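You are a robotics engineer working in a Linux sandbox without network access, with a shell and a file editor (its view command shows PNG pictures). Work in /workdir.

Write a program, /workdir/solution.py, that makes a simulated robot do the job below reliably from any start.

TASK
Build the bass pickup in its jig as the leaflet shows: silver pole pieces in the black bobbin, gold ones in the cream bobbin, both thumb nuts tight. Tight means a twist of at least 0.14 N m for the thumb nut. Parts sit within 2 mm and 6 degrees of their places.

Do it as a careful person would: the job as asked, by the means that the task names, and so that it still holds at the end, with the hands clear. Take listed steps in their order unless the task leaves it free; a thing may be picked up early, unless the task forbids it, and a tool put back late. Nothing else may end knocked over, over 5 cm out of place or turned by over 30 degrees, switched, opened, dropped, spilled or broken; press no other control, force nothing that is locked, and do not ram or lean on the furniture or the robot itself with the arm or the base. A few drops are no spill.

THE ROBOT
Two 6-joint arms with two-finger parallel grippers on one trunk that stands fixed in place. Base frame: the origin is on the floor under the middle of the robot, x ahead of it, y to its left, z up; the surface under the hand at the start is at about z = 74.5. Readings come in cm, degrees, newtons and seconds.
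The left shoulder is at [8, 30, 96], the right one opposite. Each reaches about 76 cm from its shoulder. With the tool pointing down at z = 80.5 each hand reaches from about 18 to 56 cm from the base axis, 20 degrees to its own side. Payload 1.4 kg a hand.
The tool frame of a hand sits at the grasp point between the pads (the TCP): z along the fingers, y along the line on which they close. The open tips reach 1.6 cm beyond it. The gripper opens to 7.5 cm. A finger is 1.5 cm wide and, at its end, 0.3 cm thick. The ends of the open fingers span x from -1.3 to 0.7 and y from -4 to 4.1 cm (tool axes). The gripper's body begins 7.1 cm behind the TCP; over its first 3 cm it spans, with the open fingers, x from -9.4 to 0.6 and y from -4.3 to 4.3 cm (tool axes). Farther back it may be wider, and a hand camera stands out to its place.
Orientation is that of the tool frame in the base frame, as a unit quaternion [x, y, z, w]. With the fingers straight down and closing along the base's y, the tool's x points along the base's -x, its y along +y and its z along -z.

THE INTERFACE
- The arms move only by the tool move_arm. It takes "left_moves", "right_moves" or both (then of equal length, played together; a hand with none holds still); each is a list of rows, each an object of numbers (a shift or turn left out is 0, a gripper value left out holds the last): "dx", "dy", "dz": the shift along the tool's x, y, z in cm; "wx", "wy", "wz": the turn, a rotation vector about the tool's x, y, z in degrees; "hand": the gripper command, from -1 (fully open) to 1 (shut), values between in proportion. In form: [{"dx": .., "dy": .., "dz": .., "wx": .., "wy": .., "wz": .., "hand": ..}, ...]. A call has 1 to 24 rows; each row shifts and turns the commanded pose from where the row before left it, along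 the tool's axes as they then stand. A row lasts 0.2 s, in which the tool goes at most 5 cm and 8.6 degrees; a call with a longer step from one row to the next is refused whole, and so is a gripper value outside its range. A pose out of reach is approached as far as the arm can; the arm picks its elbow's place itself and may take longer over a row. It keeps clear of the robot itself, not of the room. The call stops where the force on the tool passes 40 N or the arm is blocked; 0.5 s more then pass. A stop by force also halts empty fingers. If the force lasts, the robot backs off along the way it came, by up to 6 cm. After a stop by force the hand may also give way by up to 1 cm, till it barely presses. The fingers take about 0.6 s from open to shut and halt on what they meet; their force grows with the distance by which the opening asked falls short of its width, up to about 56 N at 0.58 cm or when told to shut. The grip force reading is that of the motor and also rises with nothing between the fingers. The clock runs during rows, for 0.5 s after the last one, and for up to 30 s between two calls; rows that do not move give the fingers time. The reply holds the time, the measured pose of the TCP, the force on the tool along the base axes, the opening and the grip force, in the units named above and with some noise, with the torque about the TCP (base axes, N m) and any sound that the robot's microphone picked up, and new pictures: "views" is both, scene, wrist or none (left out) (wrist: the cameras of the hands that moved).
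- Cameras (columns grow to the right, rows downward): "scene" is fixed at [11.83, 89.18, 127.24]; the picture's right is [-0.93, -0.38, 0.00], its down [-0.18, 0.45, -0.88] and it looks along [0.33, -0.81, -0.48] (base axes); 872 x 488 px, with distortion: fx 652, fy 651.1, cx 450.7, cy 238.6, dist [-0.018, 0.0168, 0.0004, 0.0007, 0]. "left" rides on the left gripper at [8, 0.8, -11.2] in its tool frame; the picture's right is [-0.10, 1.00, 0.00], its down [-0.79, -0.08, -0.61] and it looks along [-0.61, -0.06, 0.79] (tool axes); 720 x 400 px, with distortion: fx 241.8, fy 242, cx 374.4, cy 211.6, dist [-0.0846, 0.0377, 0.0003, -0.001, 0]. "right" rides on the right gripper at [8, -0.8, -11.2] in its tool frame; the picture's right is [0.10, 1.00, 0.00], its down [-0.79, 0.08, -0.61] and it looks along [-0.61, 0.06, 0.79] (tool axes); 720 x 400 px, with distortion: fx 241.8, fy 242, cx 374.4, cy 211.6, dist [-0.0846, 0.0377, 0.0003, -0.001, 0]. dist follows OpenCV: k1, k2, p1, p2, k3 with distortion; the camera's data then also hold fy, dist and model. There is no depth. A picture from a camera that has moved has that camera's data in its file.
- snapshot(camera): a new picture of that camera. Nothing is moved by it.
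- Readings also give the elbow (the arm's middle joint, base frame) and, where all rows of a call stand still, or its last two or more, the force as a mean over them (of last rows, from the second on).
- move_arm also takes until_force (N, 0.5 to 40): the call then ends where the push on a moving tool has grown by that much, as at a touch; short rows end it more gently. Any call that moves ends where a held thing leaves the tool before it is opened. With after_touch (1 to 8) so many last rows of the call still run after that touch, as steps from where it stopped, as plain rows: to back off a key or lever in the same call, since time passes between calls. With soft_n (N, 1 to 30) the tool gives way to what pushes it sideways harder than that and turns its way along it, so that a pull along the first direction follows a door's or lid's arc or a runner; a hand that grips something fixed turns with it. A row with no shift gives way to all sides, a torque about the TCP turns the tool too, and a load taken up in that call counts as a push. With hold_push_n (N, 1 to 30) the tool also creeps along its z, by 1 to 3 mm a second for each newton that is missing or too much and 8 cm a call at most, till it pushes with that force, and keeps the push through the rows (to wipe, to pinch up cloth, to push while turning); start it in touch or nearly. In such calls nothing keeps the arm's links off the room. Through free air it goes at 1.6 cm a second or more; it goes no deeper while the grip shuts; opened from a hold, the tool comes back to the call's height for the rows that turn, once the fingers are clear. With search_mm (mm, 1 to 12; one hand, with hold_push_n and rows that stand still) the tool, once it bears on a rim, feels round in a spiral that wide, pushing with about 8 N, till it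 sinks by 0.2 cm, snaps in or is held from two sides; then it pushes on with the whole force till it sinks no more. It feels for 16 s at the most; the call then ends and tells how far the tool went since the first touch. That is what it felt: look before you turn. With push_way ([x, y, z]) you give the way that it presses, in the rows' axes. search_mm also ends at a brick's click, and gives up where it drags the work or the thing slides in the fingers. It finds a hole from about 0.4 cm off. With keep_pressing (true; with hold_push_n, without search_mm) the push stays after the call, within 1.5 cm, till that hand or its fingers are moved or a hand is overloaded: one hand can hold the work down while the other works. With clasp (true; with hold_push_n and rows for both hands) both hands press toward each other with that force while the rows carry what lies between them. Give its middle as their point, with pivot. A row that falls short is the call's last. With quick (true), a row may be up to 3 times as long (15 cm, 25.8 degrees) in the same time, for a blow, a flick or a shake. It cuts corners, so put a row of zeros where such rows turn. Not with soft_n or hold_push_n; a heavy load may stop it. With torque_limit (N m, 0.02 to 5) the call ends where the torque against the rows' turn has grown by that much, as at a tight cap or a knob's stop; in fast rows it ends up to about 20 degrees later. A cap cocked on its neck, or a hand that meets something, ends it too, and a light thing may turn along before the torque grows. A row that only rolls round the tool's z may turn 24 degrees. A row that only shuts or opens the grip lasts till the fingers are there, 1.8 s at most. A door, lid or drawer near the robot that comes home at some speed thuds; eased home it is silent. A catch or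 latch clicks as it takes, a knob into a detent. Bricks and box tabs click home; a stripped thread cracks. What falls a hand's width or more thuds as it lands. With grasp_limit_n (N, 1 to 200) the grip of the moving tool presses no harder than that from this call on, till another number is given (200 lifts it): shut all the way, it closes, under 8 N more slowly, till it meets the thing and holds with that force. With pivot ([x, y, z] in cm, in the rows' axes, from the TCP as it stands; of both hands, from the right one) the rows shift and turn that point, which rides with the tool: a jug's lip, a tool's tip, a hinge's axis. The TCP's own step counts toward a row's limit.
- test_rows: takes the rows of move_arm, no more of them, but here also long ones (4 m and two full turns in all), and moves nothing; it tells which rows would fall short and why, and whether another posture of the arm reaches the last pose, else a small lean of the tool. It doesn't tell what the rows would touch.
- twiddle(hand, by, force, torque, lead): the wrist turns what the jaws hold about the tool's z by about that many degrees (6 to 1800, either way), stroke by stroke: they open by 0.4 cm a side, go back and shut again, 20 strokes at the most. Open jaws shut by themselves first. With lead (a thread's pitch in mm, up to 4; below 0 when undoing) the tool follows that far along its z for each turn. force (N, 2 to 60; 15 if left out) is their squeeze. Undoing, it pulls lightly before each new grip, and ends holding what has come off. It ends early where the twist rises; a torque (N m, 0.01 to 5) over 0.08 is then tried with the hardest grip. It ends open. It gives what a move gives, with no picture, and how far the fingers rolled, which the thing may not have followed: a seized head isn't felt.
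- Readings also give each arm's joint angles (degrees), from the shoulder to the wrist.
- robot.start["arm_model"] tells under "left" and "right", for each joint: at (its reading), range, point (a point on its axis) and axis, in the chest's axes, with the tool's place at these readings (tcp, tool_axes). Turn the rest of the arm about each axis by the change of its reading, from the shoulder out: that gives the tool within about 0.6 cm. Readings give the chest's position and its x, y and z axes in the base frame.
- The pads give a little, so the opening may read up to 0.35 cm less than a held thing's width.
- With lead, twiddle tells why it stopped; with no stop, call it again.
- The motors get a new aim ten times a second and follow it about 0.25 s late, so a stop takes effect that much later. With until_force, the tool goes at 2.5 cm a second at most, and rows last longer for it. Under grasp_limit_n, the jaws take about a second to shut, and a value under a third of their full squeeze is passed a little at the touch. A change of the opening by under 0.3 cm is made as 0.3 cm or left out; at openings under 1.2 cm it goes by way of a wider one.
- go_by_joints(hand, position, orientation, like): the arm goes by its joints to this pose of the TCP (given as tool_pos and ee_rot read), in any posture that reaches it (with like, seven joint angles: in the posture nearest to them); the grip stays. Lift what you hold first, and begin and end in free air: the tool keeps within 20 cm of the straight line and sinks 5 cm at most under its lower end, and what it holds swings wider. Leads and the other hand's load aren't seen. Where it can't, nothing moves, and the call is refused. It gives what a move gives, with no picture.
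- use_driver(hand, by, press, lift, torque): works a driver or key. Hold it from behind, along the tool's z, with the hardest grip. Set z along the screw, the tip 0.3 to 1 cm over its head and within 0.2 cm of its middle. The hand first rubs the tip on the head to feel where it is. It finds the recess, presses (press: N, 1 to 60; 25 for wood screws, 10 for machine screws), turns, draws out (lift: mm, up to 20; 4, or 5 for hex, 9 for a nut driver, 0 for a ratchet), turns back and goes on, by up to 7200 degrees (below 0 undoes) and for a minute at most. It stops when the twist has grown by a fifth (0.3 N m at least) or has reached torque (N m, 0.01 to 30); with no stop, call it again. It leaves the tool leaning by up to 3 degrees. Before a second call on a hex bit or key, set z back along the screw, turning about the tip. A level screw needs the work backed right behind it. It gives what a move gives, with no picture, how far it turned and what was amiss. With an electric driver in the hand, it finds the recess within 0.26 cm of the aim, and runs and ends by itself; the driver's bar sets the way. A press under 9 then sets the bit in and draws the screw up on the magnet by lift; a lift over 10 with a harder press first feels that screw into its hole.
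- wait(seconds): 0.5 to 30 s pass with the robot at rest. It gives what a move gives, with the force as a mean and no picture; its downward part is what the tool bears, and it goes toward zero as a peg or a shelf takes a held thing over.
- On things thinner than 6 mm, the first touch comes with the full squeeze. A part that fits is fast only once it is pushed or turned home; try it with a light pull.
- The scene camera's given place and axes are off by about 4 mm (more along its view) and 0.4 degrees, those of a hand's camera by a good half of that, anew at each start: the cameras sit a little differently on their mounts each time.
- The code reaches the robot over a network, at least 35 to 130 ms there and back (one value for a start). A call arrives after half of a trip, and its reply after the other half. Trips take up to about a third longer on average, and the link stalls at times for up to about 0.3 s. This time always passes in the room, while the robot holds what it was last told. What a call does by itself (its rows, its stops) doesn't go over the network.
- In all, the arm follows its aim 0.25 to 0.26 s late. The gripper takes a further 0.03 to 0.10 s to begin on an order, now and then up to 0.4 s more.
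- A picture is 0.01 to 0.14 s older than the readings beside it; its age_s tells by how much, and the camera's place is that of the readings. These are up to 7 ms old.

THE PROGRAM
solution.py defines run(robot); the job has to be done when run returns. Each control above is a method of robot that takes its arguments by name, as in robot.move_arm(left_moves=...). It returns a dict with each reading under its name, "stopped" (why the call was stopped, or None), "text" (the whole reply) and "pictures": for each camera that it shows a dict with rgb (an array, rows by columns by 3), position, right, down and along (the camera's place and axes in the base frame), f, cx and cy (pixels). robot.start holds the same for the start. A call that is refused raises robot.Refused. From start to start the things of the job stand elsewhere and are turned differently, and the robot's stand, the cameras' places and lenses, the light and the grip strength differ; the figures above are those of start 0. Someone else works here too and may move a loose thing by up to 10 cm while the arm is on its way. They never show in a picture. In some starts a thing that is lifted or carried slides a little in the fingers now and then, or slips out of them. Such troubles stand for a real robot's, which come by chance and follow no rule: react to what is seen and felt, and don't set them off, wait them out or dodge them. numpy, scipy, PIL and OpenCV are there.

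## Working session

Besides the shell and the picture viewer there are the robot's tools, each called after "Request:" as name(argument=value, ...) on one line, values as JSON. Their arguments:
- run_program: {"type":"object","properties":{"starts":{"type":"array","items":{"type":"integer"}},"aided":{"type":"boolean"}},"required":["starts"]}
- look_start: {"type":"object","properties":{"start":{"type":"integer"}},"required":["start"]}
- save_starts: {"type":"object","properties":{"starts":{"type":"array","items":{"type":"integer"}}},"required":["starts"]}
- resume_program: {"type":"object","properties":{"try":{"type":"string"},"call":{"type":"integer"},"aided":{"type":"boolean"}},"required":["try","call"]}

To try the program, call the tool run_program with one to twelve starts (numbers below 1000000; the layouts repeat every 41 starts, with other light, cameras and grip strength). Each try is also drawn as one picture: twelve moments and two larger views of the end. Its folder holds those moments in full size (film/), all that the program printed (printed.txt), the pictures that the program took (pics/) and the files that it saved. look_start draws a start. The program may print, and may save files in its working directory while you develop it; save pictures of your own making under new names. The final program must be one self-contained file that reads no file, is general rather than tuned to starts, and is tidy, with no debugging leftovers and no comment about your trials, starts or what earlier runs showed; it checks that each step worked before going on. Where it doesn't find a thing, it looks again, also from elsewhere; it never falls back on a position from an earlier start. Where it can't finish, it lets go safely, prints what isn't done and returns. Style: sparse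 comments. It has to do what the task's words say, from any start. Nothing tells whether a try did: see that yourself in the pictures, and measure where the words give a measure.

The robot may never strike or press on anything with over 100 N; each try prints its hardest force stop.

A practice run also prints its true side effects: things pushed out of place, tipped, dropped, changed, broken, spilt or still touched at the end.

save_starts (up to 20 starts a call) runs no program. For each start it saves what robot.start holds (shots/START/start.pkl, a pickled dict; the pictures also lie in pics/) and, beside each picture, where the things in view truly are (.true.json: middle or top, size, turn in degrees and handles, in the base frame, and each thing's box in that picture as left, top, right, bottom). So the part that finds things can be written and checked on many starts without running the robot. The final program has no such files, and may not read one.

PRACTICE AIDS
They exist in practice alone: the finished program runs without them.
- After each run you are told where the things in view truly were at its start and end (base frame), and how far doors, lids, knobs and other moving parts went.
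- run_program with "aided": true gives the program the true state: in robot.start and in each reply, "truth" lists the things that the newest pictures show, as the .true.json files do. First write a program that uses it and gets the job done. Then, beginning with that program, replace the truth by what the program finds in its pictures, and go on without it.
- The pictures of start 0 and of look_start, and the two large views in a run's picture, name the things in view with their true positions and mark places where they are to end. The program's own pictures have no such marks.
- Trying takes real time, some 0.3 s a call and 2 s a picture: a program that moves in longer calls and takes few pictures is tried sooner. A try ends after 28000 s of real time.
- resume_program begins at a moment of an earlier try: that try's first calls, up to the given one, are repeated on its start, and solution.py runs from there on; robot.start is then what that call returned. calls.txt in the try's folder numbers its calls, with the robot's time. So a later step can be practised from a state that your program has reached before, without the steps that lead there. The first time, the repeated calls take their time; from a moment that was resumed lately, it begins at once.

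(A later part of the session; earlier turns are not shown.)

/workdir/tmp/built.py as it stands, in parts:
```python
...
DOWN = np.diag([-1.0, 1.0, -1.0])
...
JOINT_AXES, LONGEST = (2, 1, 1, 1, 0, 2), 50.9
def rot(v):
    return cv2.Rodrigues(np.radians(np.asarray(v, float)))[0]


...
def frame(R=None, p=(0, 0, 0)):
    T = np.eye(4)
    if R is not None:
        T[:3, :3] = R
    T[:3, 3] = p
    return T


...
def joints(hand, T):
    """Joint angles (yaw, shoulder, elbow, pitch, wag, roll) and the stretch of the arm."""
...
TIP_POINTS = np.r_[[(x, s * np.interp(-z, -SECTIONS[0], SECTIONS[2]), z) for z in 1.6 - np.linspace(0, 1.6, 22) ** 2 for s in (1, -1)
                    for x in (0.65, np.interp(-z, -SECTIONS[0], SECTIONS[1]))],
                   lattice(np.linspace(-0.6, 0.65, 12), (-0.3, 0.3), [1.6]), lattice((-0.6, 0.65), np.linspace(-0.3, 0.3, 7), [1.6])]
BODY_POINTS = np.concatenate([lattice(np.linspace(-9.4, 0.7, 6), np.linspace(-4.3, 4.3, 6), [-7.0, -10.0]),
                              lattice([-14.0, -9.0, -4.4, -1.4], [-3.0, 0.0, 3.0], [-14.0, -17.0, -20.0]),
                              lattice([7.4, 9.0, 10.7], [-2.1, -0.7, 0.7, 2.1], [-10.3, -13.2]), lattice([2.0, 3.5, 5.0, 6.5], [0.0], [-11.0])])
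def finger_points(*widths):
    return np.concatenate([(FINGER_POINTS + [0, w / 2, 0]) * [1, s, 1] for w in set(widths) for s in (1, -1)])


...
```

Request:
run_program(starts=[1000,1001,1002,1003,1004,1005,1006,1007,1008,1009,1010,1011])

```text
start 1000: the program ran to its end; ended at 1659 s after 1238 calls; force stops 0; side effects: none; picture: runs/065_start1000/film.png
truly, at the start (base frame, cm): wound bobbin middle [39.4, 8.3, 75.8], turned 132.0 degrees; pole piece middle [41.7, 27.6, 76.5], turned -90.0 degrees; pole piece middle [47.2, -32.3, 75.0], turned 176.0 degrees; pole piece middle [40.8, 39.2, 75.6], turned 171.0 degrees; pole piece middle [44.5, 34.5, 75.6], turned 107.0 degrees; wound bobbin middle [66.9, 6.2, 76.0], turned -20.0 degrees; pole piece middle [45.8, -16.2, 76.5], turned 30.0 degrees; pole piece middle [45.0, -7.8, 76.5], turned 136.0 degrees; pole piece middle [42.1, -26.7, 76.5], turned -146.0 degrees; pole piece middle [56.5, 10.4, 76.5], turned -122.0 degrees; bass pickup cover middle [62.0, -20.0, 76.4], turned -95.0 degrees; thumb nut middle [54.1, -22.5, 76.5], turned 119.0 degrees; thumb nut middle [52.0, -28.7, 76.5], turned -4.0 degrees; pickup baseplate middle [54.5, 0.0, 78.2], turned -90.0 degrees; pickup kit board middle [54.5, 0.0, 76.1], turned -90.0 degrees
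truly, at the end (base frame, cm): wound bobbin middle [53.3, 0.0, 78.3], turned 89.0 degrees; pole piece middle [53.4, 0.9, 78.8], turned 116.0 degrees; pole piece middle [53.3, -2.9, 78.8], turned -81.0 degrees; pole piece middle [53.3, -1.0, 78.8], turned 94.0 degrees; pole piece middle [53.4, 2.8, 78.8], turned 55.0 degrees; pole piece middle [55.6, -1.0, 78.8], turned 59.0 degrees; pole piece middle [55.6, -2.9, 78.8], turned -89.0 degrees; pole piece middle [55.7, 2.8, 78.8], turned 33.0 degrees; pole piece middle [55.7, 0.9, 78.8], turned -125.0 degrees; bass pickup cover middle [54.5, 0.0, 78.7], turned -91.0 degrees; thumb nut middle [54.4, -6.1, 79.5], turned -179.0 degrees; thumb nut middle [54.6, 6.1, 79.5], turned 71.0 degrees; yellow band t-shirt middle [56.2, 50.8, 78.0], its own corners (two of the hem, then the upper outer ends) [[60.4, 53.4, 74.6], [56.5, 49.7, 74.6], [44.9, 53.5, 74.6], [53.2, 54.4, 74.6]], the middle of its top edge [53.0, 52.9, 80.3], 16% lying open
truly, parts that move: piano eighth octave c key slides from 0 (shut) to 10 (open) mm: -0 at the start, -0 to -0 on the way, -0 at the end; piano seventh octave b key slides from 0 (shut) to 10 (open) mm: -0 at the start, -0 to -0 on the way, -0 at the end
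Trying again: the pole will not go on
The pickup is built and both thumb nuts are tight.

start 1001: the program ran to its end; ended at 1515 s after 1046 calls; force stops 0; side effects: none; picture: runs/065_start1001/film.png
truly, at the start (base frame, cm): wound bobbin middle [27.1, 20.1, 75.1], turned -118.0 degrees; pole piece middle [39.5, 1.7, 76.5], turned 0.0 degrees; pole piece middle [38.6, -18.5, 76.5], turned 76.0 degrees; pole piece middle [42.7, -0.9, 76.5], turned 175.0 degrees; pole piece middle [36.3, 5.7, 76.5], turned -102.0 degrees; wound bobbin middle [57.1, 2.5, 76.0], turned 126.0 degrees; pole piece middle [29.3, -26.4, 75.6], turned 135.0 degrees; pole piece middle [39.4, -26.2, 76.5], turned -59.0 degrees; pole piece middle [36.9, -16.0, 76.5], turned -64.0 degrees; pole piece middle [36.2, 9.6, 76.5], turned -50.0 degrees; bass pickup cover middle [57.6, -20.3, 76.4], turned -2.0 degrees; thumb nut middle [49.1, -31.7, 76.5], turned 73.0 degrees; thumb nut middle [40.2, -10.9, 76.5], turned -71.0 degrees; pickup baseplate middle [49.5, -5.0, 78.2], turned -90.0 degrees; pickup kit board middle [49.5, -5.0, 76.1], turned -90.0 degrees; yellow band t-shirt middle [51.2, 45.8, 78.0], its own corners (two of the hem, then the upper outer ends) [[55.4, 48.4, 74.6], [51.5, 44.7, 74.6], [39.9, 48.5, 74.6], [48.2, 49.4, 74.6]], the middle of its top edge [48.0, 47.9, 80.3], 16% lying open
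truly, at the end (base frame, cm): wound bobbin middle [48.3, -5.0, 78.3], turned 89.0 degrees; pole piece middle [48.3, -7.9, 78.8], turned 132.0 degrees; pole piece middle [48.3, -4.1, 78.8], turned 47.0 degrees; pole piece middle [48.4, -2.2, 78.8], turned 123.0 degrees; pole piece middle [48.3, -6.0, 78.8], turned -125.0 degrees; pole piece middle [50.7, -4.1, 78.8], turned 100.0 degrees; pole piece middle [50.6, -7.9, 78.8], turned 123.0 degrees; pole piece middle [50.7, -2.2, 78.8], turned -153.0 degrees; pole piece middle [50.7, -6.0, 78.8], turned -95.0 degrees; bass pickup cover middle [49.5, -5.0, 78.7], turned 89.0 degrees; thumb nut middle [49.6, 1.0, 79.5], turned 43.0 degrees; thumb nut middle [49.4, -11.2, 79.5], turned 128.0 degrees; yellow band t-shirt middle [51.2, 45.8, 78.0], its own corners (two of the hem, then the upper outer ends) [[55.4, 48.4, 74.6], [51.5, 44.7, 74.6], [39.9, 48.5, 74.6], [48.2, 49.4, 74.6]], the middle of its top edge [48.0, 47.9, 80.3], 16% lying open
Trying again: the pole cannot be reached
The pickup is built and both thumb nuts are tight.

start 1002: the program ran to its end; ended at 1771 s after 1170 calls; force stops 0; side effects: none; picture: runs/065_start1002/film.png
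truly, at the start (base frame, cm): wound bobbin middle [44.6, 11.6, 75.8], turned -117.0 degrees; pole piece middle [53.4, 3.7, 76.5], turned 39.0 degrees; pole piece middle [48.9, -31.8, 76.5], turned 109.0 degrees; pole piece middle [48.6, 31.1, 75.6], turned -79.0 degrees; pole piece middle [47.4, 22.2, 76.5], turned 71.0 degrees; wound bobbin middle [69.2, 5.9, 76.0], turned -158.0 degrees; pole piece middle [48.5, -22.7, 76.5], turned -37.0 degrees; pole piece middle [46.5, -12.7, 76.5], turned -117.0 degrees; pole piece middle [37.6, -15.9, 75.6], turned -122.0 degrees; pole piece middle [60.8, 8.3, 76.5], turned 5.0 degrees; bass pickup cover middle [64.4, -20.6, 76.4], turned 0.0 degrees; thumb nut middle [49.8, -38.2, 75.6], turned 36.0 degrees; thumb nut middle [57.0, -33.6, 76.5], turned 10.0 degrees; pickup baseplate middle [59.5, -5.0, 78.2], turned -90.0 degrees; pickup kit board middle [59.5, -5.0, 76.1], turned -90.0 degrees
truly, at the end (base frame, cm): wound bobbin middle [58.3, -5.1, 78.3], turned 89.0 degrees; pole piece middle [58.3, -6.0, 78.8], turned 55.0 degrees; pole piece middle [58.3, -2.2, 78.8], turned 100.0 degrees; pole piece middle [58.3, -4.1, 78.8], turned 104.0 degrees; pole piece middle [58.3, -7.9, 78.8], turned -80.0 degrees; pole piece middle [60.7, -4.1, 78.8], turned -100.0 degrees; pole piece middle [60.7, -6.0, 78.8], turned 146.0 degrees; pole piece middle [60.7, -2.2, 78.8], turned 179.0 degrees; pole piece middle [60.6, -7.9, 78.8], turned 44.0 degrees; bass pickup cover middle [59.4, -5.0, 78.7], turned -91.0 degrees; thumb nut middle [59.4, -11.2, 79.5], turned 176.0 degrees; thumb nut middle [59.5, 1.0, 79.5], turned 177.0 degrees; yellow band t-shirt middle [61.2, 45.8, 78.0], its own corners (two of the hem, then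 the upper outer ends) [[65.4, 48.4, 74.6], [61.5, 44.7, 74.6], [49.9, 48.5, 74.6], [58.2, 49.4, 74.6]], the middle of its top edge [58.0, 47.9, 80.3], 16% lying open
truly, parts that move: piano eighth octave c key slides from 0 (shut) to 10 (open) mm: -0 at the start, -0 to -0 on the way, -0 at the end; piano seventh octave b key slides from 0 (shut) to 10 (open) mm: -0 at the start, -0 to -0 on the way, -0 at the end; piano seventh octave a key slides from 0 (shut) to 10 (open) mm: -0 at the start, -0 to -0 on the way, -0 at the end
The pickup is built and both thumb nuts are tight.

start 1003: the program ran to its end; ended at 1744 s after 1229 calls; force stops 0; side effects: none; picture: runs/065_start1003/film.png
truly, at the start (base frame, cm): wound bobbin middle [55.7, 14.0, 76.0], turned -97.0 degrees; pole piece middle [45.5, 25.2, 76.5], turned 150.0 degrees; pole piece middle [42.1, -18.9, 76.5], turned 68.0 degrees; pole piece middle [43.0, 3.4, 76.5], turned 105.0 degrees; pole piece middle [54.0, 7.0, 76.5], turned 78.0 degrees; wound bobbin middle [68.8, 10.6, 75.7], turned -90.0 degrees; pole piece middle [42.4, -15.8, 76.5], turned -42.0 degrees; pole piece middle [46.5, -33.3, 76.5], turned -156.0 degrees; pole piece middle [35.5, -17.0, 75.6], turned -134.0 degrees; pole piece middle [44.2, 9.0, 76.5], turned 176.0 degrees; bass pickup cover middle [63.3, -12.9, 76.4], turned 104.0 degrees; thumb nut middle [47.7, -8.5, 76.5], turned 174.0 degrees; thumb nut middle [50.7, -15.7, 76.5], turned 140.0 degrees; pickup baseplate middle [54.5, -5.0, 78.2], turned -90.0 degrees; pickup kit board middle [54.5, -5.0, 76.1], turned -90.0 degrees
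truly, at the end (base frame, cm): pole piece middle [53.3, -6.0, 78.8], turned -144.0 degrees; pole piece middle [53.3, -2.2, 78.8], turned -155.0 degrees; pole piece middle [53.3, -7.9, 78.8], turned 70.0 degrees; pole piece middle [53.3, -4.1, 78.8], turned 121.0 degrees; pole piece middle [55.7, -6.0, 78.8], turned -28.0 degrees; pole piece middle [55.7, -7.9, 78.8], turned -115.0 degrees; pole piece middle [55.7, -4.1, 78.8], turned 56.0 degrees; pole piece middle [55.7, -2.2, 78.8], turned 147.0 degrees; bass pickup cover middle [54.4, -4.9, 78.7], turned 90.0 degrees; thumb nut middle [54.4, -11.1, 79.5], turned 155.0 degrees; thumb nut middle [54.5, 1.1, 79.5], turned 146.0 degrees; yellow band t-shirt middle [56.2, 45.8, 78.0], its own corners (two of the hem, then the upper outer ends) [[60.4, 48.4, 74.6], [56.5, 44.7, 74.6], [44.9, 48.5, 74.6], [53.2, 49.4, 74.6]], the middle of its top edge [53.0, 47.9, 80.3], 16% lying open
truly, parts that move: piano eighth octave c key slides from 0 (shut) to 10 (open) mm: -0 at the start, -0 to -0 on the way, -0 at the end; piano seventh octave a key slides from 0 (shut) to 10 (open) mm: -0 at the start, -0 to -0 on the way, -0 at the end; piano seventh octave g key slides from 0 (shut) to 10 (open) mm: -0 at the start, -0 to -0 on the way, -0 at the end; piano seventh octave b key slides from 0 (shut) to 10 (open) mm: -0 at the start, -0 to -0 on the way, -0 at the end
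The pickup is built and both thumb nuts are tight.

start 1004: the program ran to its end; ended at 1546 s after 1063 calls; force stops 0; side effects: none; picture: runs/065_start1004/film.png
truly, at the start (base frame, cm): wound bobbin middle [35.7, 44.3, 75.6], turned -49.0 degrees; pole piece middle [27.5, 23.5, 75.6], turned 83.0 degrees; pole piece middle [36.4, -8.7, 76.5], turned 145.0 degrees; pole piece middle [52.6, 22.6, 76.5], turned -108.0 degrees; pole piece middle [37.8, 27.7, 76.5], turned -127.0 degrees; wound bobbin middle [65.1, 22.9, 75.1], turned -98.0 degrees; pole piece middle [39.4, 1.3, 76.5], turned 64.0 degrees; pole piece middle [44.3, -22.0, 75.6], turned -12.0 degrees; pole piece middle [39.6, -10.0, 76.5], turned 100.0 degrees; pole piece middle [46.6, 20.2, 76.5], turned -62.0 degrees; bass pickup cover middle [57.0, -10.0, 76.4], turned -95.0 degrees; thumb nut middle [36.2, 13.9, 76.5], turned 161.0 degrees; thumb nut middle [46.6, -13.8, 76.5], turned -129.0 degrees; pickup baseplate middle [49.5, 10.0, 78.2], turned -90.0 degrees; pickup kit board middle [49.5, 10.0, 76.1], turned -90.0 degrees; yellow band t-shirt middle [51.2, 60.8, 78.0], its own corners (two of the hem, then the upper outer ends) [[55.4, 63.4, 74.6], [51.5, 59.7, 74.6], [39.9, 63.5, 74.6], [48.2, 64.4, 74.6]], the middle of its top edge [48.1, 62.9, 80.3], 16% lying open
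truly, at the end (base frame, cm): wound bobbin middle [48.3, 10.0, 78.3], turned -91.0 degrees; pole piece middle [48.3, 7.2, 78.8], turned -131.0 degrees; pole piece middle [48.3, 11.0, 78.8], turned 99.0 degrees; pole piece middle [48.3, 12.9, 78.8], turned -147.0 degrees; pole piece middle [48.3, 9.1, 78.8], turned -169.0 degrees; wound bobbin middle [50.7, 10.0, 78.3], turned -91.0 degrees; pole piece middle [50.6, 11.0, 78.8], turned -57.0 degrees; pole piece middle [50.6, 9.1, 78.8], turned -103.0 degrees; pole piece middle [50.7, 12.9, 78.8], turned 123.0 degrees; pole piece middle [50.6, 7.2, 78.8], turned -70.0 degrees; bass pickup cover middle [49.5, 10.1, 78.7], turned -90.0 degrees; thumb nut middle [49.4, 3.9, 79.5], turned 42.0 degrees; thumb nut middle [49.6, 16.1, 79.5], turned 82.0 degrees; yellow band t-shirt middle [51.2, 60.8, 78.0], its own corners (two of the hem, then the upper outer ends) [[55.4, 63.4, 74.6], [51.5, 59.7, 74.6], [39.9, 63.5, 74.6], [48.2, 64.4, 74.6]], the middle of its top edge [48.1, 62.9, 80.3], 16% lying open
truly, parts that move: piano eighth octave c key slides from 0 (shut) to 10 (open) mm: -0 at the start, -0 to -0 on the way, -0 at the end; piano seventh octave b key slides from 0 (shut) to 10 (open) mm: -0 at the start, -0 to -0 on the way, -0 at the end
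The pickup is built and both thumb nuts are tight.

start 1005: the program ran to its end; ended at 1732 s after 1256 calls; force stops 0; side effects: none; picture: runs/065_start1005/film.png
truly, at the start (base frame, cm): wound bobbin middle [39.1, 14.2, 75.6], turned 86.0 degrees; pole piece middle [51.1, 35.0, 75.6], turned -42.0 degrees; pole piece middle [41.2, -7.0, 76.5], turned 92.0 degrees; pole piece middle [32.1, 21.7, 75.6], turned -121.0 degrees; pole piece middle [45.9, 11.3, 76.5], turned -116.0 degrees; wound bobbin middle [62.6, -1.3, 76.0], turned 49.0 degrees; pole piece middle [42.2, -19.8, 76.5], turned -165.0 degrees; pole piece middle [39.8, -27.9, 75.0], turned 91.0 degrees; pole piece middle [45.5, -24.4, 76.5], turned 127.0 degrees; pole piece middle [52.9, 9.0, 76.5], turned 123.0 degrees; bass pickup cover middle [62.5, -16.0, 76.4], turned -67.0 degrees; thumb nut middle [52.2, -25.0, 76.5], turned -157.0 degrees; thumb nut middle [40.2, -34.0, 75.6], turned -146.0 degrees; pickup baseplate middle [54.5, 0.0, 78.2], turned -90.0 degrees; pickup kit board middle [54.5, 0.0, 76.1], turned -90.0 degrees
truly, at the end (base frame, cm): wound bobbin middle [53.3, 0.0, 78.3], turned -91.0 degrees; pole piece middle [53.3, -1.0, 78.8], turned -146.0 degrees; pole piece middle [53.2, -2.9, 78.8], turned 55.0 degrees; pole piece middle [53.3, 2.8, 78.8], turned 134.0 degrees; pole piece middle [53.3, 0.9, 78.8], turned -147.0 degrees; pole piece middle [55.6, 2.8, 78.8], turned 55.0 degrees; pole piece middle [55.6, -2.9, 78.8], turned -63.0 degrees; pole piece middle [55.6, -1.0, 78.8], turned -110.0 degrees; pole piece middle [55.6, 0.9, 78.8], turned 169.0 degrees; bass pickup cover middle [54.4, 0.0, 78.7], turned -91.0 degrees; thumb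 nut middle [54.5, 6.0, 79.5], turned -153.0 degrees; thumb nut middle [54.4, -6.2, 79.5], turned 80.0 degrees; yellow band t-shirt middle [56.2, 50.8, 78.0], its own corners (two of the hem, then the upper outer ends) [[60.4, 53.4, 74.6], [56.5, 49.7, 74.6], [44.9, 53.5, 74.6], [53.2, 54.4, 74.6]], the middle of its top edge [53.0, 52.9, 80.3], 16% lying open
truly, parts that move: piano eighth octave c key slides from 0 (shut) to 10 (open) mm: -0 at the start, -0 to -0 on the way, -0 at the end; piano seventh octave b key slides from 0 (shut) to 10 (open) mm: -0 at the start, -0 to -0 on the way, -0 at the end; piano seventh octave a key slides from 0 (shut) to 10 (open) mm: -0 at the start, -0 to -0 on the way, -0 at the end
Trying again: stopped in row 3 (right hand): the held thing left the tool; the commanded pose is now the measured one
The pickup is built and both thumb nuts are tight.

start 1006: the program ran to its end; ended at 1492 s after 1022 calls; force stops 0; side effects: none; picture: runs/065_start1006/film.png
truly, at the start (base frame, cm): wound bobbin middle [50.7, 24.0, 76.0], turned -97.0 degrees; pole piece middle [34.8, 25.6, 75.0], turned 86.0 degrees; pole piece middle [36.3, -4.6, 76.5], turned 45.0 degrees; pole piece middle [38.9, 13.7, 76.5], turned 73.0 degrees; pole piece middle [31.9, 19.1, 75.6], turned -68.0 degrees; wound bobbin middle [59.1, 6.1, 76.0], turned -148.0 degrees; pole piece middle [38.5, -22.6, 76.5], turned -4.0 degrees; pole piece middle [44.2, -5.9, 76.5], turned -134.0 degrees; pole piece middle [36.3, -11.4, 76.5], turned 75.0 degrees; pole piece middle [38.8, 28.9, 76.5], turned -151.0 degrees; bass pickup cover middle [57.0, -15.0, 76.4], turned -95.0 degrees; thumb nut middle [47.8, -24.0, 76.4],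 turned -116.0 degrees; thumb nut middle [40.9, 1.7, 76.5], turned -88.0 degrees; pickup baseplate middle [49.5, 5.0, 78.2], turned -90.0 degrees; pickup kit board middle [49.5, 5.0, 76.1], turned -90.0 degrees; yellow band t-shirt middle [51.2, 55.8, 78.0], its own corners (two of the hem, then the upper outer ends) [[55.4, 58.4, 74.6], [51.5, 54.7, 74.6], [39.9, 58.5, 74.6], [48.2, 59.4, 74.6]], the middle of its top edge [48.0, 57.9, 80.3], 16% lying open
truly, at the end (base frame, cm): wound bobbin middle [48.3, 5.0, 78.3], turned -91.0 degrees; pole piece middle [48.3, 4.0, 78.8], turned 146.0 degrees; pole piece middle [48.3, 2.1, 78.8], turned -176.0 degrees; pole piece middle [48.4, 7.8, 78.8], turned 33.0 degrees; pole piece middle [48.3, 5.9, 78.8], turned -147.0 degrees; wound bobbin middle [50.7, 5.0, 78.3], turned -91.0 degrees; pole piece middle [50.6, 4.0, 78.8], turned 35.0 degrees; pole piece middle [50.6, 2.1, 78.8], turned -124.0 degrees; pole piece middle [50.7, 5.9, 78.8], turned -34.0 degrees; pole piece middle [50.7, 7.8, 78.8], turned -102.0 degrees; bass pickup cover middle [49.5, 5.0, 78.7], turned -91.0 degrees; thumb nut middle [49.6, 11.1, 79.5], turned 57.0 degrees; thumb nut middle [49.4, -1.1, 79.5], turned -67.0 degrees; yellow band t-shirt middle [51.2, 55.8, 78.0], its own corners (two of the hem, then the upper outer ends) [[55.4, 58.4, 74.6], [51.5, 54.7, 74.6], [39.9, 58.5, 74.6], [48.2, 59.4, 74.6]], the middle of its top edge [48.0, 57.9, 80.3], 16% lying open
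truly, parts that move: piano eighth octave c key slides from 0 (shut) to 10 (open) mm: -0 at the start, -0 to -0 on the way, -0 at the end
The pickup is built and both thumb nuts are tight.

start 1007: the program ran to its end; ended at 405 s after 203 calls; force stops 0; side effects: none; picture: runs/065_start1007/film.png
truly, at the start (base frame, cm): wound bobbin middle [48.0, 37.0, 75.9], turned 93.0 degrees; pole piece middle [50.4, 21.7, 76.5], turned -156.0 degrees; pole piece middle [46.7, -21.2, 76.5], turned 156.0 degrees; pole piece middle [42.7, 27.3, 75.6], turned -21.0 degrees; pole piece middle [50.5, 13.0, 76.5], turned -146.0 degrees; wound bobbin middle [75.0, 8.4, 75.1], turned 87.0 degrees; pole piece middle [40.9, -2.7, 75.6], turned -8.0 degrees; pole piece middle [49.8, -3.6, 76.5], turned -85.0 degrees; pole piece middle [46.8, -16.5, 76.5], turned -73.0 degrees; pole piece middle [50.5, 9.3, 76.5], turned 17.0 degrees; bass pickup cover middle [67.1, -16.8, 76.4], turned -112.0 degrees; thumb nut middle [51.3, 0.4, 76.5], turned -127.0 degrees; thumb nut middle [58.8, -13.3, 76.5], turned -162.0 degrees; pickup baseplate middle [59.5, 5.0, 78.2], turned -90.0 degrees; pickup kit board middle [59.5, 5.0, 76.1], turned -90.0 degrees
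truly, at the end (base frame, cm): wound bobbin middle [48.0, 37.0, 75.9], turned 93.0 degrees; pole piece middle [50.4, 21.7, 76.5], turned -156.0 degrees; pole piece middle [46.7, -21.2, 76.5], turned 156.0 degrees; pole piece middle [42.7, 27.3, 75.6], turned -21.0 degrees; pole piece middle [50.5, 13.0, 76.5], turned -146.0 degrees; wound bobbin middle [76.4, 27.7, 75.1], turned 79.0 degrees; pole piece middle [40.9, -2.7, 75.6], turned -8.0 degrees; pole piece middle [49.8, -3.6, 76.5], turned -85.0 degrees; pole piece middle [46.8, -16.5, 76.5], turned -73.0 degrees; pole piece middle [50.5, 9.3, 76.5], turned 17.0 degrees; bass pickup cover middle [67.1, -16.8, 76.4], turned -112.0 degrees; thumb nut middle [51.3, 0.4, 76.5], turned -127.0 degrees; thumb nut middle [58.8, -13.3, 76.5], turned -162.0 degrees
truly, parts that move: piano eighth octave c key slides from 0 (shut) to 10 (open) mm: -0 at the start, -0 to -0 on the way, -0 at the end
Trying again: the bobbin is out of the hands' reach
Trying again: the bobbin is out of the hands' reach
Trying again: the bobbin is out of the hands' reach
Trying again: the bobbin is out of the hands' reach
Trying again: the bobbin is out of the hands' reach
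Trying again: the bobbin is out of the hands' reach
Trying again: the bobbin is out of the hands' reach
Trying again: the bobbin is out of the hands' reach
Trying again: the bobbin is out of the hands' reach
Trying again: the bobbin is out of the hands' reach
Not done: cream bobbin, black bobbin, gold pole 1, gold pole 2, gold pole 3, gold pole 4, silver pole 1, silver pole 2, silver pole 3, silver pole 4, cover, thumb nut 1, thumb nut 2

start 1008: the program ran to its end; ended at 1765 s after 1230 calls; force stops 0; side effects: none; picture: runs/065_start1008/film.png
truly, at the start (base frame, cm): wound bobbin middle [36.8, 21.3, 75.1], turned 86.0 degrees; pole piece middle [51.4, 39.0, 75.6], turned -77.0 degrees; pole piece middle [54.0, -4.5, 76.5], turned -84.0 degrees; pole piece middle [49.7, 16.6, 76.5], turned -8.0 degrees; pole piece middle [49.8, 10.7, 76.5], turned -16.0 degrees; wound bobbin middle [71.9, 14.0, 76.0], turned 141.0 degrees; pole piece middle [46.2, -20.3, 76.5], turned 92.0 degrees; pole piece middle [50.0, -2.6, 76.5], turned 124.0 degrees; pole piece middle [45.0, -12.5, 75.6], turned -5.0 degrees; pole piece middle [49.6, 13.3, 76.5], turned -124.0 degrees; bass pickup cover middle [67.0, -15.0, 76.4], turned -95.0 degrees; thumb nut middle [47.7, -28.1, 75.5], turned -98.0 degrees; thumb nut middle [59.0, -19.9, 76.5], turned 24.0 degrees; yellow band t-shirt middle [61.2, 55.8, 78.0], its own corners (two of the hem, then the upper outer ends) [[65.4, 58.4, 74.6], [61.5, 54.7, 74.6], [49.9, 58.5, 74.6], [58.2, 59.4, 74.6]], the middle of its top edge [58.0, 57.9, 80.3], 16% lying open
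truly, at the end (base frame, cm): wound bobbin middle [58.3, 4.9, 78.3], turned 89.0 degrees; pole piece middle [58.3, 2.1, 78.8], turned -106.0 degrees; pole piece middle [58.3, 5.9, 78.8], turned -102.0 degrees; pole piece middle [58.3, 4.0, 78.8], turned 66.0 degrees; pole piece middle [58.4, 7.8, 78.8], turned -147.0 degrees; pole piece middle [60.7, 4.0, 78.8], turned -147.0 degrees; pole piece middle [60.8, 7.7, 78.8], turned 145.0 degrees; pole piece middle [60.7, 5.8, 78.8], turned -34.0 degrees; pole piece middle [60.7, 2.1, 78.8], turned 143.0 degrees; bass pickup cover middle [59.5, 5.0, 78.7], turned -91.0 degrees; thumb nut middle [59.6, 11.0, 79.5], turned 62.0 degrees; thumb nut middle [59.4, -1.2, 79.5], turned 97.0 degrees
truly, parts that move: piano eighth octave c key slides from 0 (shut) to 10 (open) mm: -0 at the start, -0 to -0 on the way, -0 at the end
Trying again: the bobbin is not where it was
Trying again: the bobbin is not where it was
The pickup is built and both thumb nuts are tight.

start 1009: the program ran to its end; ended at 1119 s after 492 calls; force stops 0; side effects: none; picture: runs/065_start1009/film.png
truly, at the start (base frame, cm): wound bobbin middle [51.5, 35.0, 75.1], turned 38.0 degrees; pole piece middle [53.1, 20.7, 76.5], turned 93.0 degrees; pole piece middle [49.8, -7.1, 75.0], turned -87.0 degrees; pole piece middle [50.1, 20.8, 75.6], turned -61.0 degrees; pole piece middle [43.9, 24.8, 75.6], turned -94.0 degrees; wound bobbin middle [72.7, 9.8, 76.0], turned 47.0 degrees; pole piece middle [52.2, -31.8, 75.6], turned 51.0 degrees; pole piece middle [50.1, -20.7, 75.6], turned 165.0 degrees; pole piece middle [49.8, -10.9, 75.0], turned -88.0 degrees; pole piece middle [51.7, 6.4, 76.5], turned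 -154.0 degrees; bass pickup cover middle [70.4, -16.2, 76.4], turned 93.0 degrees; thumb nut middle [64.4, -22.8, 76.5], turned 98.0 degrees; thumb nut middle [64.0, -27.4, 76.5], turned -128.0 degrees; pickup baseplate middle [64.5, 0.0, 78.2], turned -90.0 degrees; pickup kit board middle [64.5, 0.0, 76.1], turned -90.0 degrees
truly, at the end (base frame, cm): wound bobbin middle [51.5, 35.0, 75.1], turned 38.0 degrees; pole piece middle [53.1, 20.7, 76.5], turned 93.0 degrees; pole piece middle [49.8, -7.1, 75.0], turned -87.0 degrees; pole piece middle [50.1, 20.8, 75.6], turned -61.0 degrees; pole piece middle [43.9, 24.8, 75.6], turned -94.0 degrees; wound bobbin middle [78.9, 7.0, 75.7], turned -92.0 degrees; pole piece middle [52.2, -31.8, 75.6], turned 51.0 degrees; pole piece middle [50.1, -20.7, 75.6], turned 165.0 degrees; pole piece middle [49.8, -10.9, 75.0], turned -88.0 degrees; pole piece middle [51.7, 6.4, 76.5], turned -154.0 degrees; bass pickup cover middle [70.4, -16.2, 76.4], turned 93.0 degrees; thumb nut middle [64.2, -22.8, 76.5], turned 179.0 degrees; thumb nut middle [63.9, -27.3, 76.5], turned 150.0 degrees
truly, parts that move: piano eighth octave c key slides from 0 (shut) to 10 (open) mm: -0 at the start, -0 to -0 on the way, -0 at the end
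Trying again: the bobbin cannot be taken the right way
Trying again: the bobbin cannot be taken the right way
Trying again: the bobbin is out of the hands' reach
Trying again: the bobbin is out of the hands' reach
Trying again: the bobbin is out of the hands' reach
Trying again: the bobbin is out of the hands' reach
Trying again: the bobbin is out of the hands' reach
Trying again: the bobbin is out of the hands' reach
Trying again: the bobbin is out of the hands' reach
Trying again: the bobbin is out of the hands' reach
Not done: cream bobbin, black bobbin, gold pole 1, gold pole 2, gold pole 3, gold pole 4, silver pole 1, silver pole 2, silver pole 3, silver pole 4, cover, thumb nut 1, thumb nut 2

start 1010: the program ran to its end; ended at 1559 s after 1093 calls; force stops 0; side effects: none; picture: runs/065_start1010/film.png
truly, at the start (base frame, cm): wound bobbin middle [33.5, 23.5, 75.1], turned 46.0 degrees; pole piece middle [56.1, 9.3, 76.5], turned -147.0 degrees; pole piece middle [45.6, -29.3, 76.5], turned 37.0 degrees; pole piece middle [44.0, 17.3, 76.5], turned 139.0 degrees; pole piece middle [42.0, 8.7, 76.5], turned 136.0 degrees; wound bobbin middle [64.4, 6.4, 76.0], turned 62.0 degrees; pole piece middle [39.7, -15.8, 75.0], turned -91.0 degrees; pole piece middle [44.2, -13.3, 76.5], turned -60.0 degrees; pole piece middle [44.6, -24.5, 76.5], turned 8.0 degrees; pole piece middle [42.6, 6.0, 76.5], turned -12.0 degrees; bass pickup cover middle [63.3, -15.4, 76.4], turned -27.0 degrees; thumb nut middle [52.0, -15.7, 76.4], turned 8.0 degrees; thumb nut middle [44.4, -5.6, 76.5], turned 85.0 degrees; pickup baseplate middle [54.5, 0.0, 78.2], turned -90.0 degrees; pickup kit board middle [54.5, 0.0, 76.1], turned -90.0 degrees
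truly, at the end (base frame, cm): wound bobbin middle [53.3, -0.1, 78.3], turned 89.0 degrees; pole piece middle [53.3, 2.8, 78.8], turned -85.0 degrees; pole piece middle [53.3, -1.0, 78.8], turned -88.0 degrees; pole piece middle [53.3, -2.9, 78.8], turned -94.0 degrees; pole piece middle [53.3, 0.9, 78.8], turned 36.0 degrees; pole piece middle [55.7, -2.9, 78.8], turned 51.0 degrees; pole piece middle [55.7, 2.8, 78.8], turned -60.0 degrees; pole piece middle [55.7, -1.0, 78.8], turned -78.0 degrees; pole piece middle [55.7, 0.9, 78.8], turned -102.0 degrees; bass pickup cover middle [54.4, 0.0, 78.7], turned -91.0 degrees; thumb nut middle [54.5, 6.0, 79.5], turned -147.0 degrees; thumb nut middle [54.4, -6.2, 79.5], turned 47.0 degrees; yellow band t-shirt middle [56.2, 50.8, 78.0], its own corners (two of the hem, then the upper outer ends) [[60.4, 53.4, 74.6], [56.5, 49.7, 74.6], [44.9, 53.5, 74.6], [53.2, 54.4, 74.6]], the middle of its top edge [53.0, 52.9, 80.3], 16% lying open
truly, parts that move: piano eighth octave c key slides from 0 (shut) to 10 (open) mm: -0 at the start, -0 to -0 on the way, -0 at the end; piano seventh octave b key slides from 0 (shut) to 10 (open) mm: -0 at the start, -0 to -0 on the way, -0 at the end; piano seventh octave a key slides from 0 (shut) to 10 (open) mm: -0 at the start, -0 to -0 on the way, -0 at the end
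The pickup is built and both thumb nuts are tight.

start 1011: the program ran to its end; ended at 1560 s after 1149 calls; force stops 0; side effects: none; picture: runs/065_start1011/film.png
truly, at the start (base frame, cm): wound bobbin middle [45.9, 35.0, 75.6], turned -94.0 degrees; pole piece middle [36.2, 14.2, 75.6], turned -165.0 degrees; pole piece middle [45.7, -19.6, 76.5], turned 149.0 degrees; pole piece middle [46.7, 7.1, 76.5], turned -155.0 degrees; pole piece middle [41.3, 12.0, 76.5], turned 66.0 degrees; wound bobbin middle [65.7, -0.9, 76.0], turned -6.0 degrees; pole piece middle [44.9, -30.5, 76.5], turned 11.0 degrees; pole piece middle [47.3, -8.0, 76.5], turned 19.0 degrees; pole piece middle [38.3, -8.1, 75.6], turned -72.0 degrees; pole piece middle [39.8, 5.3, 75.0], turned -92.0 degrees; bass pickup cover middle [63.6, -18.0, 76.4], turned 58.0 degrees; thumb nut middle [46.4, -0.7, 76.5], turned 99.0 degrees; thumb nut middle [52.0, -9.8, 76.5], turned -3.0 degrees; pickup baseplate middle [54.5, 0.0, 78.2], turned -90.0 degrees; pickup kit board middle [54.5, 0.0, 76.1], turned -90.0 degrees
truly, at the end (base frame, cm): pole piece middle [53.3, 0.9, 78.8], turned -151.0 degrees; pole piece middle [53.3, 2.8, 78.8], turned 179.0 degrees; pole piece middle [53.2, -1.0, 78.8], turned -150.0 degrees; pole piece middle [53.2, -2.9, 78.8], turned 21.0 degrees; pole piece middle [55.7, 2.8, 78.8], turned -45.0 degrees; pole piece middle [55.6, -1.0, 78.8], turned -35.0 degrees; pole piece middle [55.6, 0.9, 78.8], turned -126.0 degrees; pole piece middle [55.5, -2.9, 78.8], turned -147.0 degrees; bass pickup cover middle [54.4, 0.0, 78.7], turned 89.0 degrees; thumb nut middle [54.4, -6.2, 79.5], turned 135.0 degrees; thumb nut middle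 [54.5, 6.0, 79.5], turned 108.0 degrees; yellow band t-shirt middle [56.2, 50.8, 78.0], its own corners (two of the hem, then the upper outer ends) [[60.4, 53.4, 74.6], [56.5, 49.7, 74.6], [44.9, 53.5, 74.6], [53.2, 54.4, 74.6]], the middle of its top edge [53.0, 52.9, 80.3], 16% lying open
truly, parts that move: piano eighth octave c key slides from 0 (shut) to 10 (open) mm: -0 at the start, -0 to -0 on the way, -0 at the end; piano seventh octave b key slides from 0 (shut) to 10 (open) mm: -0 at the start, -0 to -0 on the way, -0 at the end; piano seventh octave a key slides from 0 (shut) to 10 (open) mm: -0 at the start, -0 to -0 on the way, -0 at the end; piano seventh octave f sharp key slides from 0 (shut) to 10 (open) mm: -0 at the start, -0 to -0 on the way, -0 at the end; piano seventh octave e key slides from 0 (shut) to 10 (open) mm: -0 at the start, -0 to -0 on the way, -0 at the end
Trying again: the bobbin is not where it was
The pickup is built and both thumb nuts are tight.
```

```bash
cd /workdir; cp solution.py old/solution_065.py; cp -r src old/src_065; cat src/kin.py; cat tmp/far2.py | head -40
```

```text
import math

import cv2
import numpy as np
from scipy.spatial.transform import Rotation

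note = print  # dev
SIDE = {"left": 1.0, "right": -1.0}
UPPER, FORE, FORE_BEND = 26.4, math.hypot(24.5, 6.0), math.degrees(math.atan2(6.0, 24.5))
DOWN = np.diag([-1.0, 1.0, -1.0])
JOINT_LOW, JOINT_HIGH = np.array([-100, -80, 0, -86, -80, -115]), np.array([100, 114, 168, 86, 80, 115])
JOINT_AXES, LONGEST = (2, 1, 1, 1, 0, 2), 50.9


def rot(v):
    return cv2.Rodrigues(np.radians(np.asarray(v, float)))[0]


def rotvec(R):
    return np.degrees(Rotation.from_matrix(R).as_rotvec())


def frame(R=None, p=(0, 0, 0)):
    T = np.eye(4)
    if R is not None:
        T[:3, :3] = R
    T[:3, 3] = p
    return T


def inv(T):
    return frame(T[:3, :3].T, -T[:3, :3].T @ T[:3, 3])


def tool(yaw=0.0, lean=0.0, side=0.0):
    """Tool axes: fingers down, leaned forward about y, sideways about x, then turned about the vertical."""
    return rot([0, 0, yaw]) @ rot([side, 0, 0]) @ rot([0, -lean, 0]) @ DOWN


def joints(hand, T):
    """Joint angles (yaw, shoulder, elbow, pitch, wag, roll) and the stretch of the arm."""
    R, p = T[..., :3, :3], T[..., :3, 3]
    z = R[..., 2]
    w = p - 4.4 * R[..., 0] - 16.63 * z - [6.0, 30.0 * SIDE[hand], 96.0]
    a = np.arctan2(w[..., 1], w[..., 0])
    out = np.stack([np.cos(a), np.sin(a), 0 * a], -1)
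    lat = np.stack([-np.sin(a), np.cos(a), 0 * a], -1)
    pitch = np.arctan2((z * out).sum(-1), -z[..., 2])
    wag = np.arcsin(np.clip((z * lat).sum(-1), -1, 1))
    r = np.hypot(w[..., 0], w[..., 1]) - 2.0 - 7.4 * np.sin(pitch)
    h = w[..., 2] + 7.4 * np.cos(pitch)
    d = np.hypot(r, h)
    dc = np.clip(d, 2.0, LONGEST + 0.2)
    bend = np.degrees(np.arccos((dc ** 2 - UPPER ** 2 - FORE ** 2) / (2 * UPPER * FORE)))
    shoulder = np.degrees(np.arctan2(r, h) - np.arccos((dc ** 2 + UPPER ** 2 - FORE ** 2) / (2 * UPPER * dc)))
    elbow = bend + FORE_BEND
    wrist = 180.0 - shoulder - elbow - np.degrees(pitch)
    fwd = out * np.cos(pitch)[..., None] + np.sin(pitch)[..., None] * [0, 0, 1.0]
    roll = np.arctan2(-(R[..., 1] * fwd).sum(-1), -(R[..., 0] * fwd).sum(-1))
    return np.stack([np.degrees(a), shoulder, elbow, wrist, np.degrees(wag), np.degrees(roll)], -1), d


def hinge(axis, angle, at):
    """Poses that stand at a place and are turned by angles about one axis."""
    T, i, j = np.zeros(np.shape(angle) + (4, 4)), (axis + 1) % 3, (axis + 2) % 3
    T[..., axis, axis] = T[..., 3, 3] = 1
    T[..., i, i] = T[..., j, j] = np.cos(np.radians(angle))
    T[..., j, i] = np.sin(np.radians(angle))
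    T[..., i, j], T[..., :3, 3] = -T[..., j, i], at
    return T


def forward(hand, q, links=False):
    """The tool's pose at joint angles q."""
    angles, T, chain = np.subtract(q, [0, 0, 90, 90, 0, 0]), np.eye(4), []
    for k, at in enumerate([(6.0, 30.0 * SIDE[hand], 96.0), (2, 0, 0), (0, 0, 26.4), (24.5, 0, 6), (0, 0, -7.4), (0, 0, 0)]):
        T = T @ hinge(JOINT_AXES[k], angles[..., k], at)
        chain.append(T)
    T = T @ frame(DOWN, (-4.4, 0, -16.63))
    return (T, chain) if links else T
import sys; sys.path.insert(0,'/workdir/src'); sys.path.insert(0,'/workdir/tmp')
from xp import *
import bench,json,glob
Arm.sync=lambda s:None
Arm.look=lambda s,p=None:None
import rig
class Fake:
    def __init__(s,i): s.start=pickle.load(open(f'/workdir/shots/{i}/start.pkl','rb'))
def items(i): return list({(t['name'],tuple(t['centre'])):t for f in glob.glob(f'/workdir/shots/{i}/pics/*.true.json') for t in json.load(open(f))['things']}.values())
def ideal(i):
    it=items(i)
    b=[t for t in it if t['name'] in('pickup baseplate','pickup kit board')]
    B=true_board([dict(b[0],name='pickup kit board')]) if b else find_board(View(Fake(i).start['pictures']['scene'])); j=Job(Fake(i),B)
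    for t in it:
        if t['name'] not in SH: continue
        sh=SH[t['name']]; c=move(inv(B),t['centre']); yaw=t['yaw']-rotvec(B[:3,:3])[2]
        if sh in (BOBBIN,COVER):
            T=frame(rot([0,0,yaw+90]),c)
            if t['tilt']>80: T=T@frame(rot([0,90,0]))
            elif t['tilt']>2:
                Ts=[frame(rot([0,0,a])@rot([t['tilt'],0,0])@rot([0,0,-a])@T[:3,:3],c) for a in range(0,360,3)]
                def pen(T): P=move(T,np.r_[sh.points,sh.skin[:,:3]]); return np.maximum(support(P[:,0],P[:,1])-P[:,2],0).max()
                T=min(Ts,key=pen)
        else: T=frame(rot([0,0,yaw])@rot([0,t['tilt'],0]),c)
        p=next((p for p in j.parts if p.shape is sh and p.pose is None),None)
        if p: p.pose=T; p.sharp=True
    return j
GOAL={'bobbin':(.8,.4,3.9),'cover':(0,0,4.1),'nut':(0,STUD,4.5),'pole':(ROW,2.85,3.9)}
if __name__=='__main__':
  for i in range(41):
    j=ideal(i); n=sum(p.pose is not None for p in j.parts)
    if n<13: print(i,'known',n)
    for p in j.parts:
        if p.pose is None: continue
        b=move(j.board,p.pose[:3,3]); v=min((b[:2]-(6,s*30) for s in (1,-1)),key=np.linalg.norm); r=np.linalg.norm(v)
        j.map_room(p); g=GRASPS[p.shape.name]
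        c=min((reach_costs(a,j.room,g,p.pose)[0]+g.costs).min() for a in j.arms.values())
        if c>5:
            ax=(j.board@p.pose)[:2,1]; a=np.degrees(np.arccos(abs(unit(ax)@unit(v))))
            print(i,'jig %.0f'%j.board[0,3],p.shape.name,p.pose[:3,3].round(1),'base',b[:2].round(1),'r %.1f'%r,'axis-radial %.0f'%a,'tilt %.0f'%np.degrees(np.arccos(p.pose[2,2])),'cost %.1f'%c,flush=True)
```

View /workdir/runs/065_start1007/film.png

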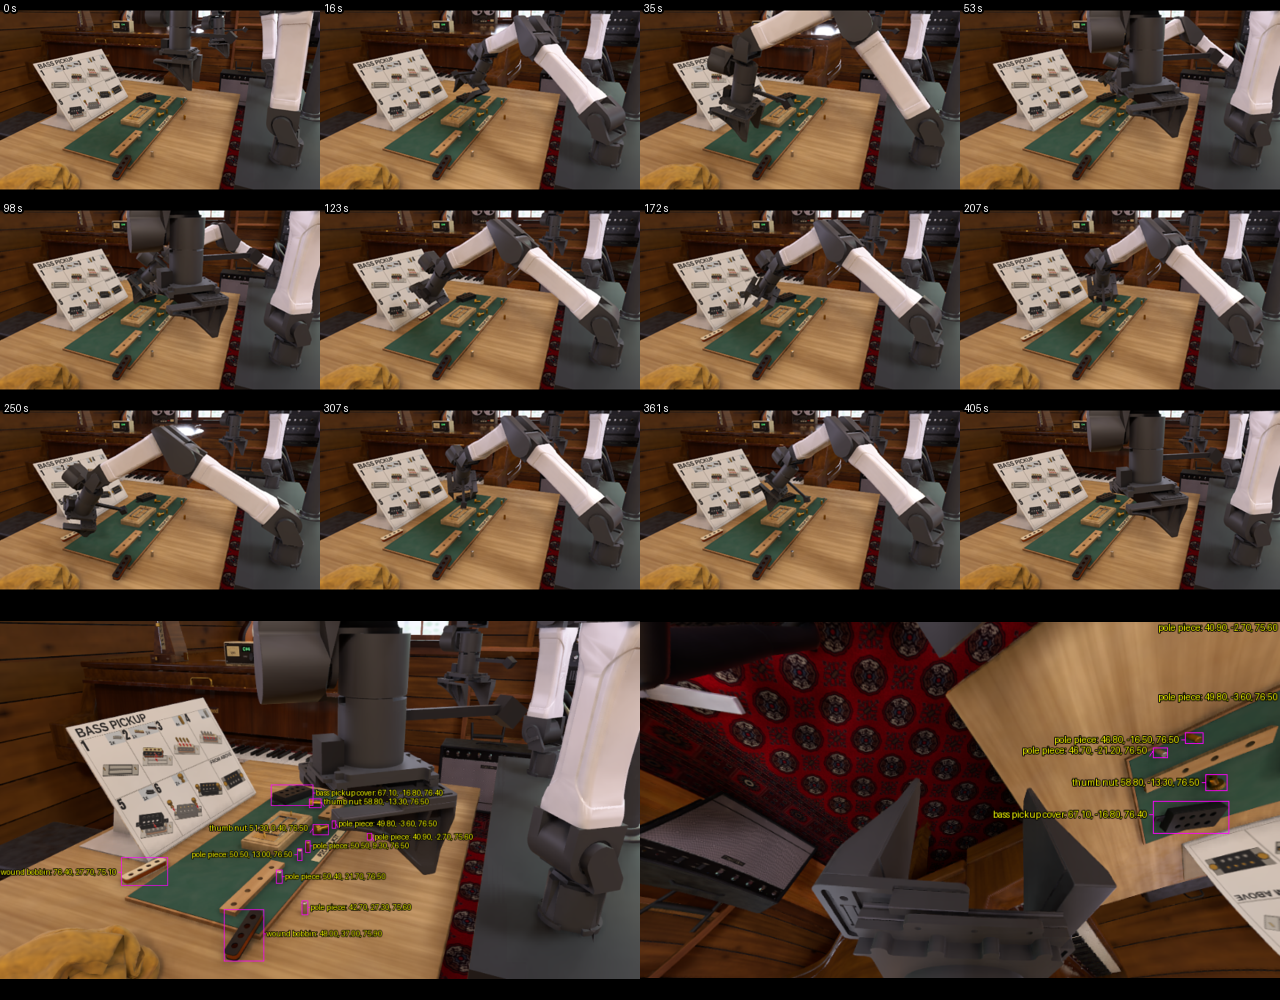

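```bash
cd /workdir/tmp; python far2.py 2>&1 | tail -40; cat > reach.py <<'E'
import sys; sys.path.insert(0,'/workdir/src')
from job import *
# farthest radius of the lowest finger point at table height +0.3, body above felt by 0.5
for roll in (0,40,60,75,90,100,110,115):
    row=[]
    for lean in range(30,80,5):
        R=rot([0,-lean,0])@DOWN@rot([0,0,roll])
        P=TIP_POINTS@R.T; low=P[P[:,2].argmin()]
        body=(np.r_[BODY_POINTS,finger_points(0.)[np.abs(finger_points(0.)[:,2])>2]]@R.T)[:,2].min()-low[2]
        rs=np.arange(55,80,0.1); T=np.array([frame(R,np.array([6+r,30,75.4])-low) for r in rs])
        q,d=joints('left',T); ok=d<LONGEST
        row.append('%5.1f/%4.1f'%(rs[ok].max(),body))
    print('%4d'%roll,*row)
print('    ',*['%10d'%l for l in range(30,80,5)])
E
python reach.py
```

```text
0 jig 50 nut [ -3.1 -10.1   1.1] base [46.4 -0.1] r 50.3 axis-radial 64 tilt 90 cost inf
1 jig 49 bobbin [-15.6  30.9   0.2] base [59.9 -2.1] r 60.7 axis-radial 23 tilt 90 cost inf
1 jig 49 pole [-5.5 34.9  0.2] base [69.9 -6.4] r 68.1 axis-radial 42 tilt 0 cost 8.3
4 jig 60 cover [  8.9 -15.    1. ] base [ 68.4 -10. ] r 65.5 axis-radial 26 tilt 0 cost 6.1
4 jig 60 bobbin [15.4  9.6 -0.3] base [74.9 14.6] r 70.6 axis-radial 78 tilt 0 cost inf
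6 jig 60 bobbin [11.7  3.6  0.6] base [71.2  3.6] r 70.3 axis-radial 50 tilt 0 cost inf
10 jig 49 pole [-5.3 -9.4  0.5] base [ 38.7 -30.8] r 32.7 axis-radial 41 tilt 90 cost inf
10 jig 49 pole [-5.7 33.7  0.2] base [68.9  0. ] r 69.7 axis-radial 57 tilt 0 cost 8.8
10 jig 49 pole [-8.6 36.6  0.2] base [68.9  4.1] r 68.0 axis-radial 18 tilt 0 cost 5.1
13 jig 50 bobbin [12.8  9.8  0.6] base [62.3  4.8] r 61.7 axis-radial 51 tilt 0 cost 5.2
18 jig 60 bobbin [ 9.7 10.9  0.6] base [69.2  5.9] r 67.6 axis-radial 43 tilt 0 cost inf
19 jig 54 bobbin [14.3 15.6  0.3] base [68.8 10.6] r 65.7 axis-radial 73 tilt 35 cost inf
21 jig 54 bobbin [-15.4  14.2   0.2] base [39.1 14.2] r 36.7 axis-radial 68 tilt 90 cost inf
21 jig 54 pole [-1.6  9.   1.1] base [52.9  9. ] r 51.4 axis-radial 57 tilt 0 cost 5.6
23 jig 60 bobbin [15.5  3.4 -0.3] base [75.   8.4] r 72.3 axis-radial 76 tilt 0 cost inf
24 jig 60 bobbin [12.4  9.   0.6] base [71.9 14. ] r 67.8 axis-radial 25 tilt 0 cost 7.4
25 jig 64 bobbin [8.2 9.8 0.6] base [72.7  9.8] r 69.7 axis-radial 64 tilt 0 cost inf
27 jig 54 bobbin [11.2 -0.9  0.6] base [65.7 -0.9] r 66.4 axis-radial 32 tilt 0 cost inf
28 jig 46 pole [-1.8 34.3  0.2] base [68.6 -6. ] r 67.0 axis-radial 87 tilt 0 cost 6.2
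29 jig 64 cover [ 11.9 -17.5   1. ] base [ 76.4 -22.5] r 70.8 axis-radial 78 tilt 0 cost inf
29 jig 64 bobbin [14.3 17.7  0.4] base [78.8 12.7] r 74.8 axis-radial 83 tilt 23 cost inf
31 jig 50 bobbin [-15.7  18.3   0.2] base [33.8 23.3] r 28.6 axis-radial 81 tilt 90 cost inf
31 jig 50 pole [-2.4  9.   1.1] base [47.1 14. ] r 44.1 axis-radial 80 tilt 0 cost inf
33 jig 60 cover [12.4 -4.9  1. ] base [71.9 -4.9] r 70.5 axis-radial 57 tilt 0 cost inf
33 jig 60 bobbin [14.7 13.3  0.3] base [74.2 13.3] r 70.2 axis-radial 82 tilt 37 cost inf
36 jig 53 pole [-6.6 33.9  0.2] base [72.  -2.8] r 71.4 axis-radial 51 tilt 0 cost inf
36 jig 53 pole [-11.6  33.1   0.2] base [67.9  0.1] r 68.7 axis-radial 82 tilt 0 cost 6.2
38 jig 54 bobbin [12.7  2.9  0.6] base [67.2 -2.1] r 67.3 axis-radial 58 tilt 0 cost inf
38 jig 54 pole [-3.   9.2  1.1] base [51.5  4.2] r 52.3 axis-radial 34 tilt 0 cost 6.9
   0  61.1/ 3.4  63.3/ 3.2  65.4/ 2.7  67.4/ 1.3  69.2/-0.0  70.9/-1.4  72.4/-2.8  73.7/-4.1  74.7/-5.4  75.5/-6.6
  40  61.9/ 3.1  64.1/ 2.9  66.1/ 2.7  68.0/ 2.2  69.8/ 0.9  71.4/-0.4  72.8/-1.7  73.9/-3.0  74.8/-4.3  75.5/-5.5
  60  63.0/ 3.0  65.1/ 2.8  67.0/ 2.5  68.8/ 2.3  70.5/ 2.0  72.0/ 1.4  73.2/ 0.2  74.2/-0.9  75.0/-2.1  75.5/-3.3
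  75  64.0/ 3.0  66.0/ 2.8  67.9/ 2.5  69.6/ 2.2  71.2/ 1.9  72.5/ 1.6  73.6/ 0.9  74.5/ 0.1  75.1/-0.7  75.5/-1.5
  90  65.1/ 3.0  67.1/ 2.7  68.9/ 2.5  70.5/ 2.2  71.9/ 1.9  73.1/ 1.6  74.1/ 0.8  74.8/ 0.0  75.3/-0.8  75.4/-1.6
 100  65.8/ 2.9  67.7/ 2.7  69.5/ 2.4  71.0/ 2.1  72.4/ 1.3  73.5/ 0.5  74.5/-0.4  75.1/-1.3  75.5/-2.2  73.0/-3.0
 110  66.4/ 2.7  68.3/ 2.4  70.0/ 2.1  71.5/ 1.3  72.8/ 0.3  73.9/-0.6  74.7/-1.6  75.3/-2.5  72.9/-3.3  73.0/-3.9
 115  66.7/ 2.5  68.5/ 2.2  70.2/ 1.9  71.7/ 0.9  73.0/-0.1  74.0/-1.1  74.8/-2.1  72.6/-3.0  72.9/-3.7  73.0/-4.3
             30         35         40         45         50         55         60         65         70         75
```

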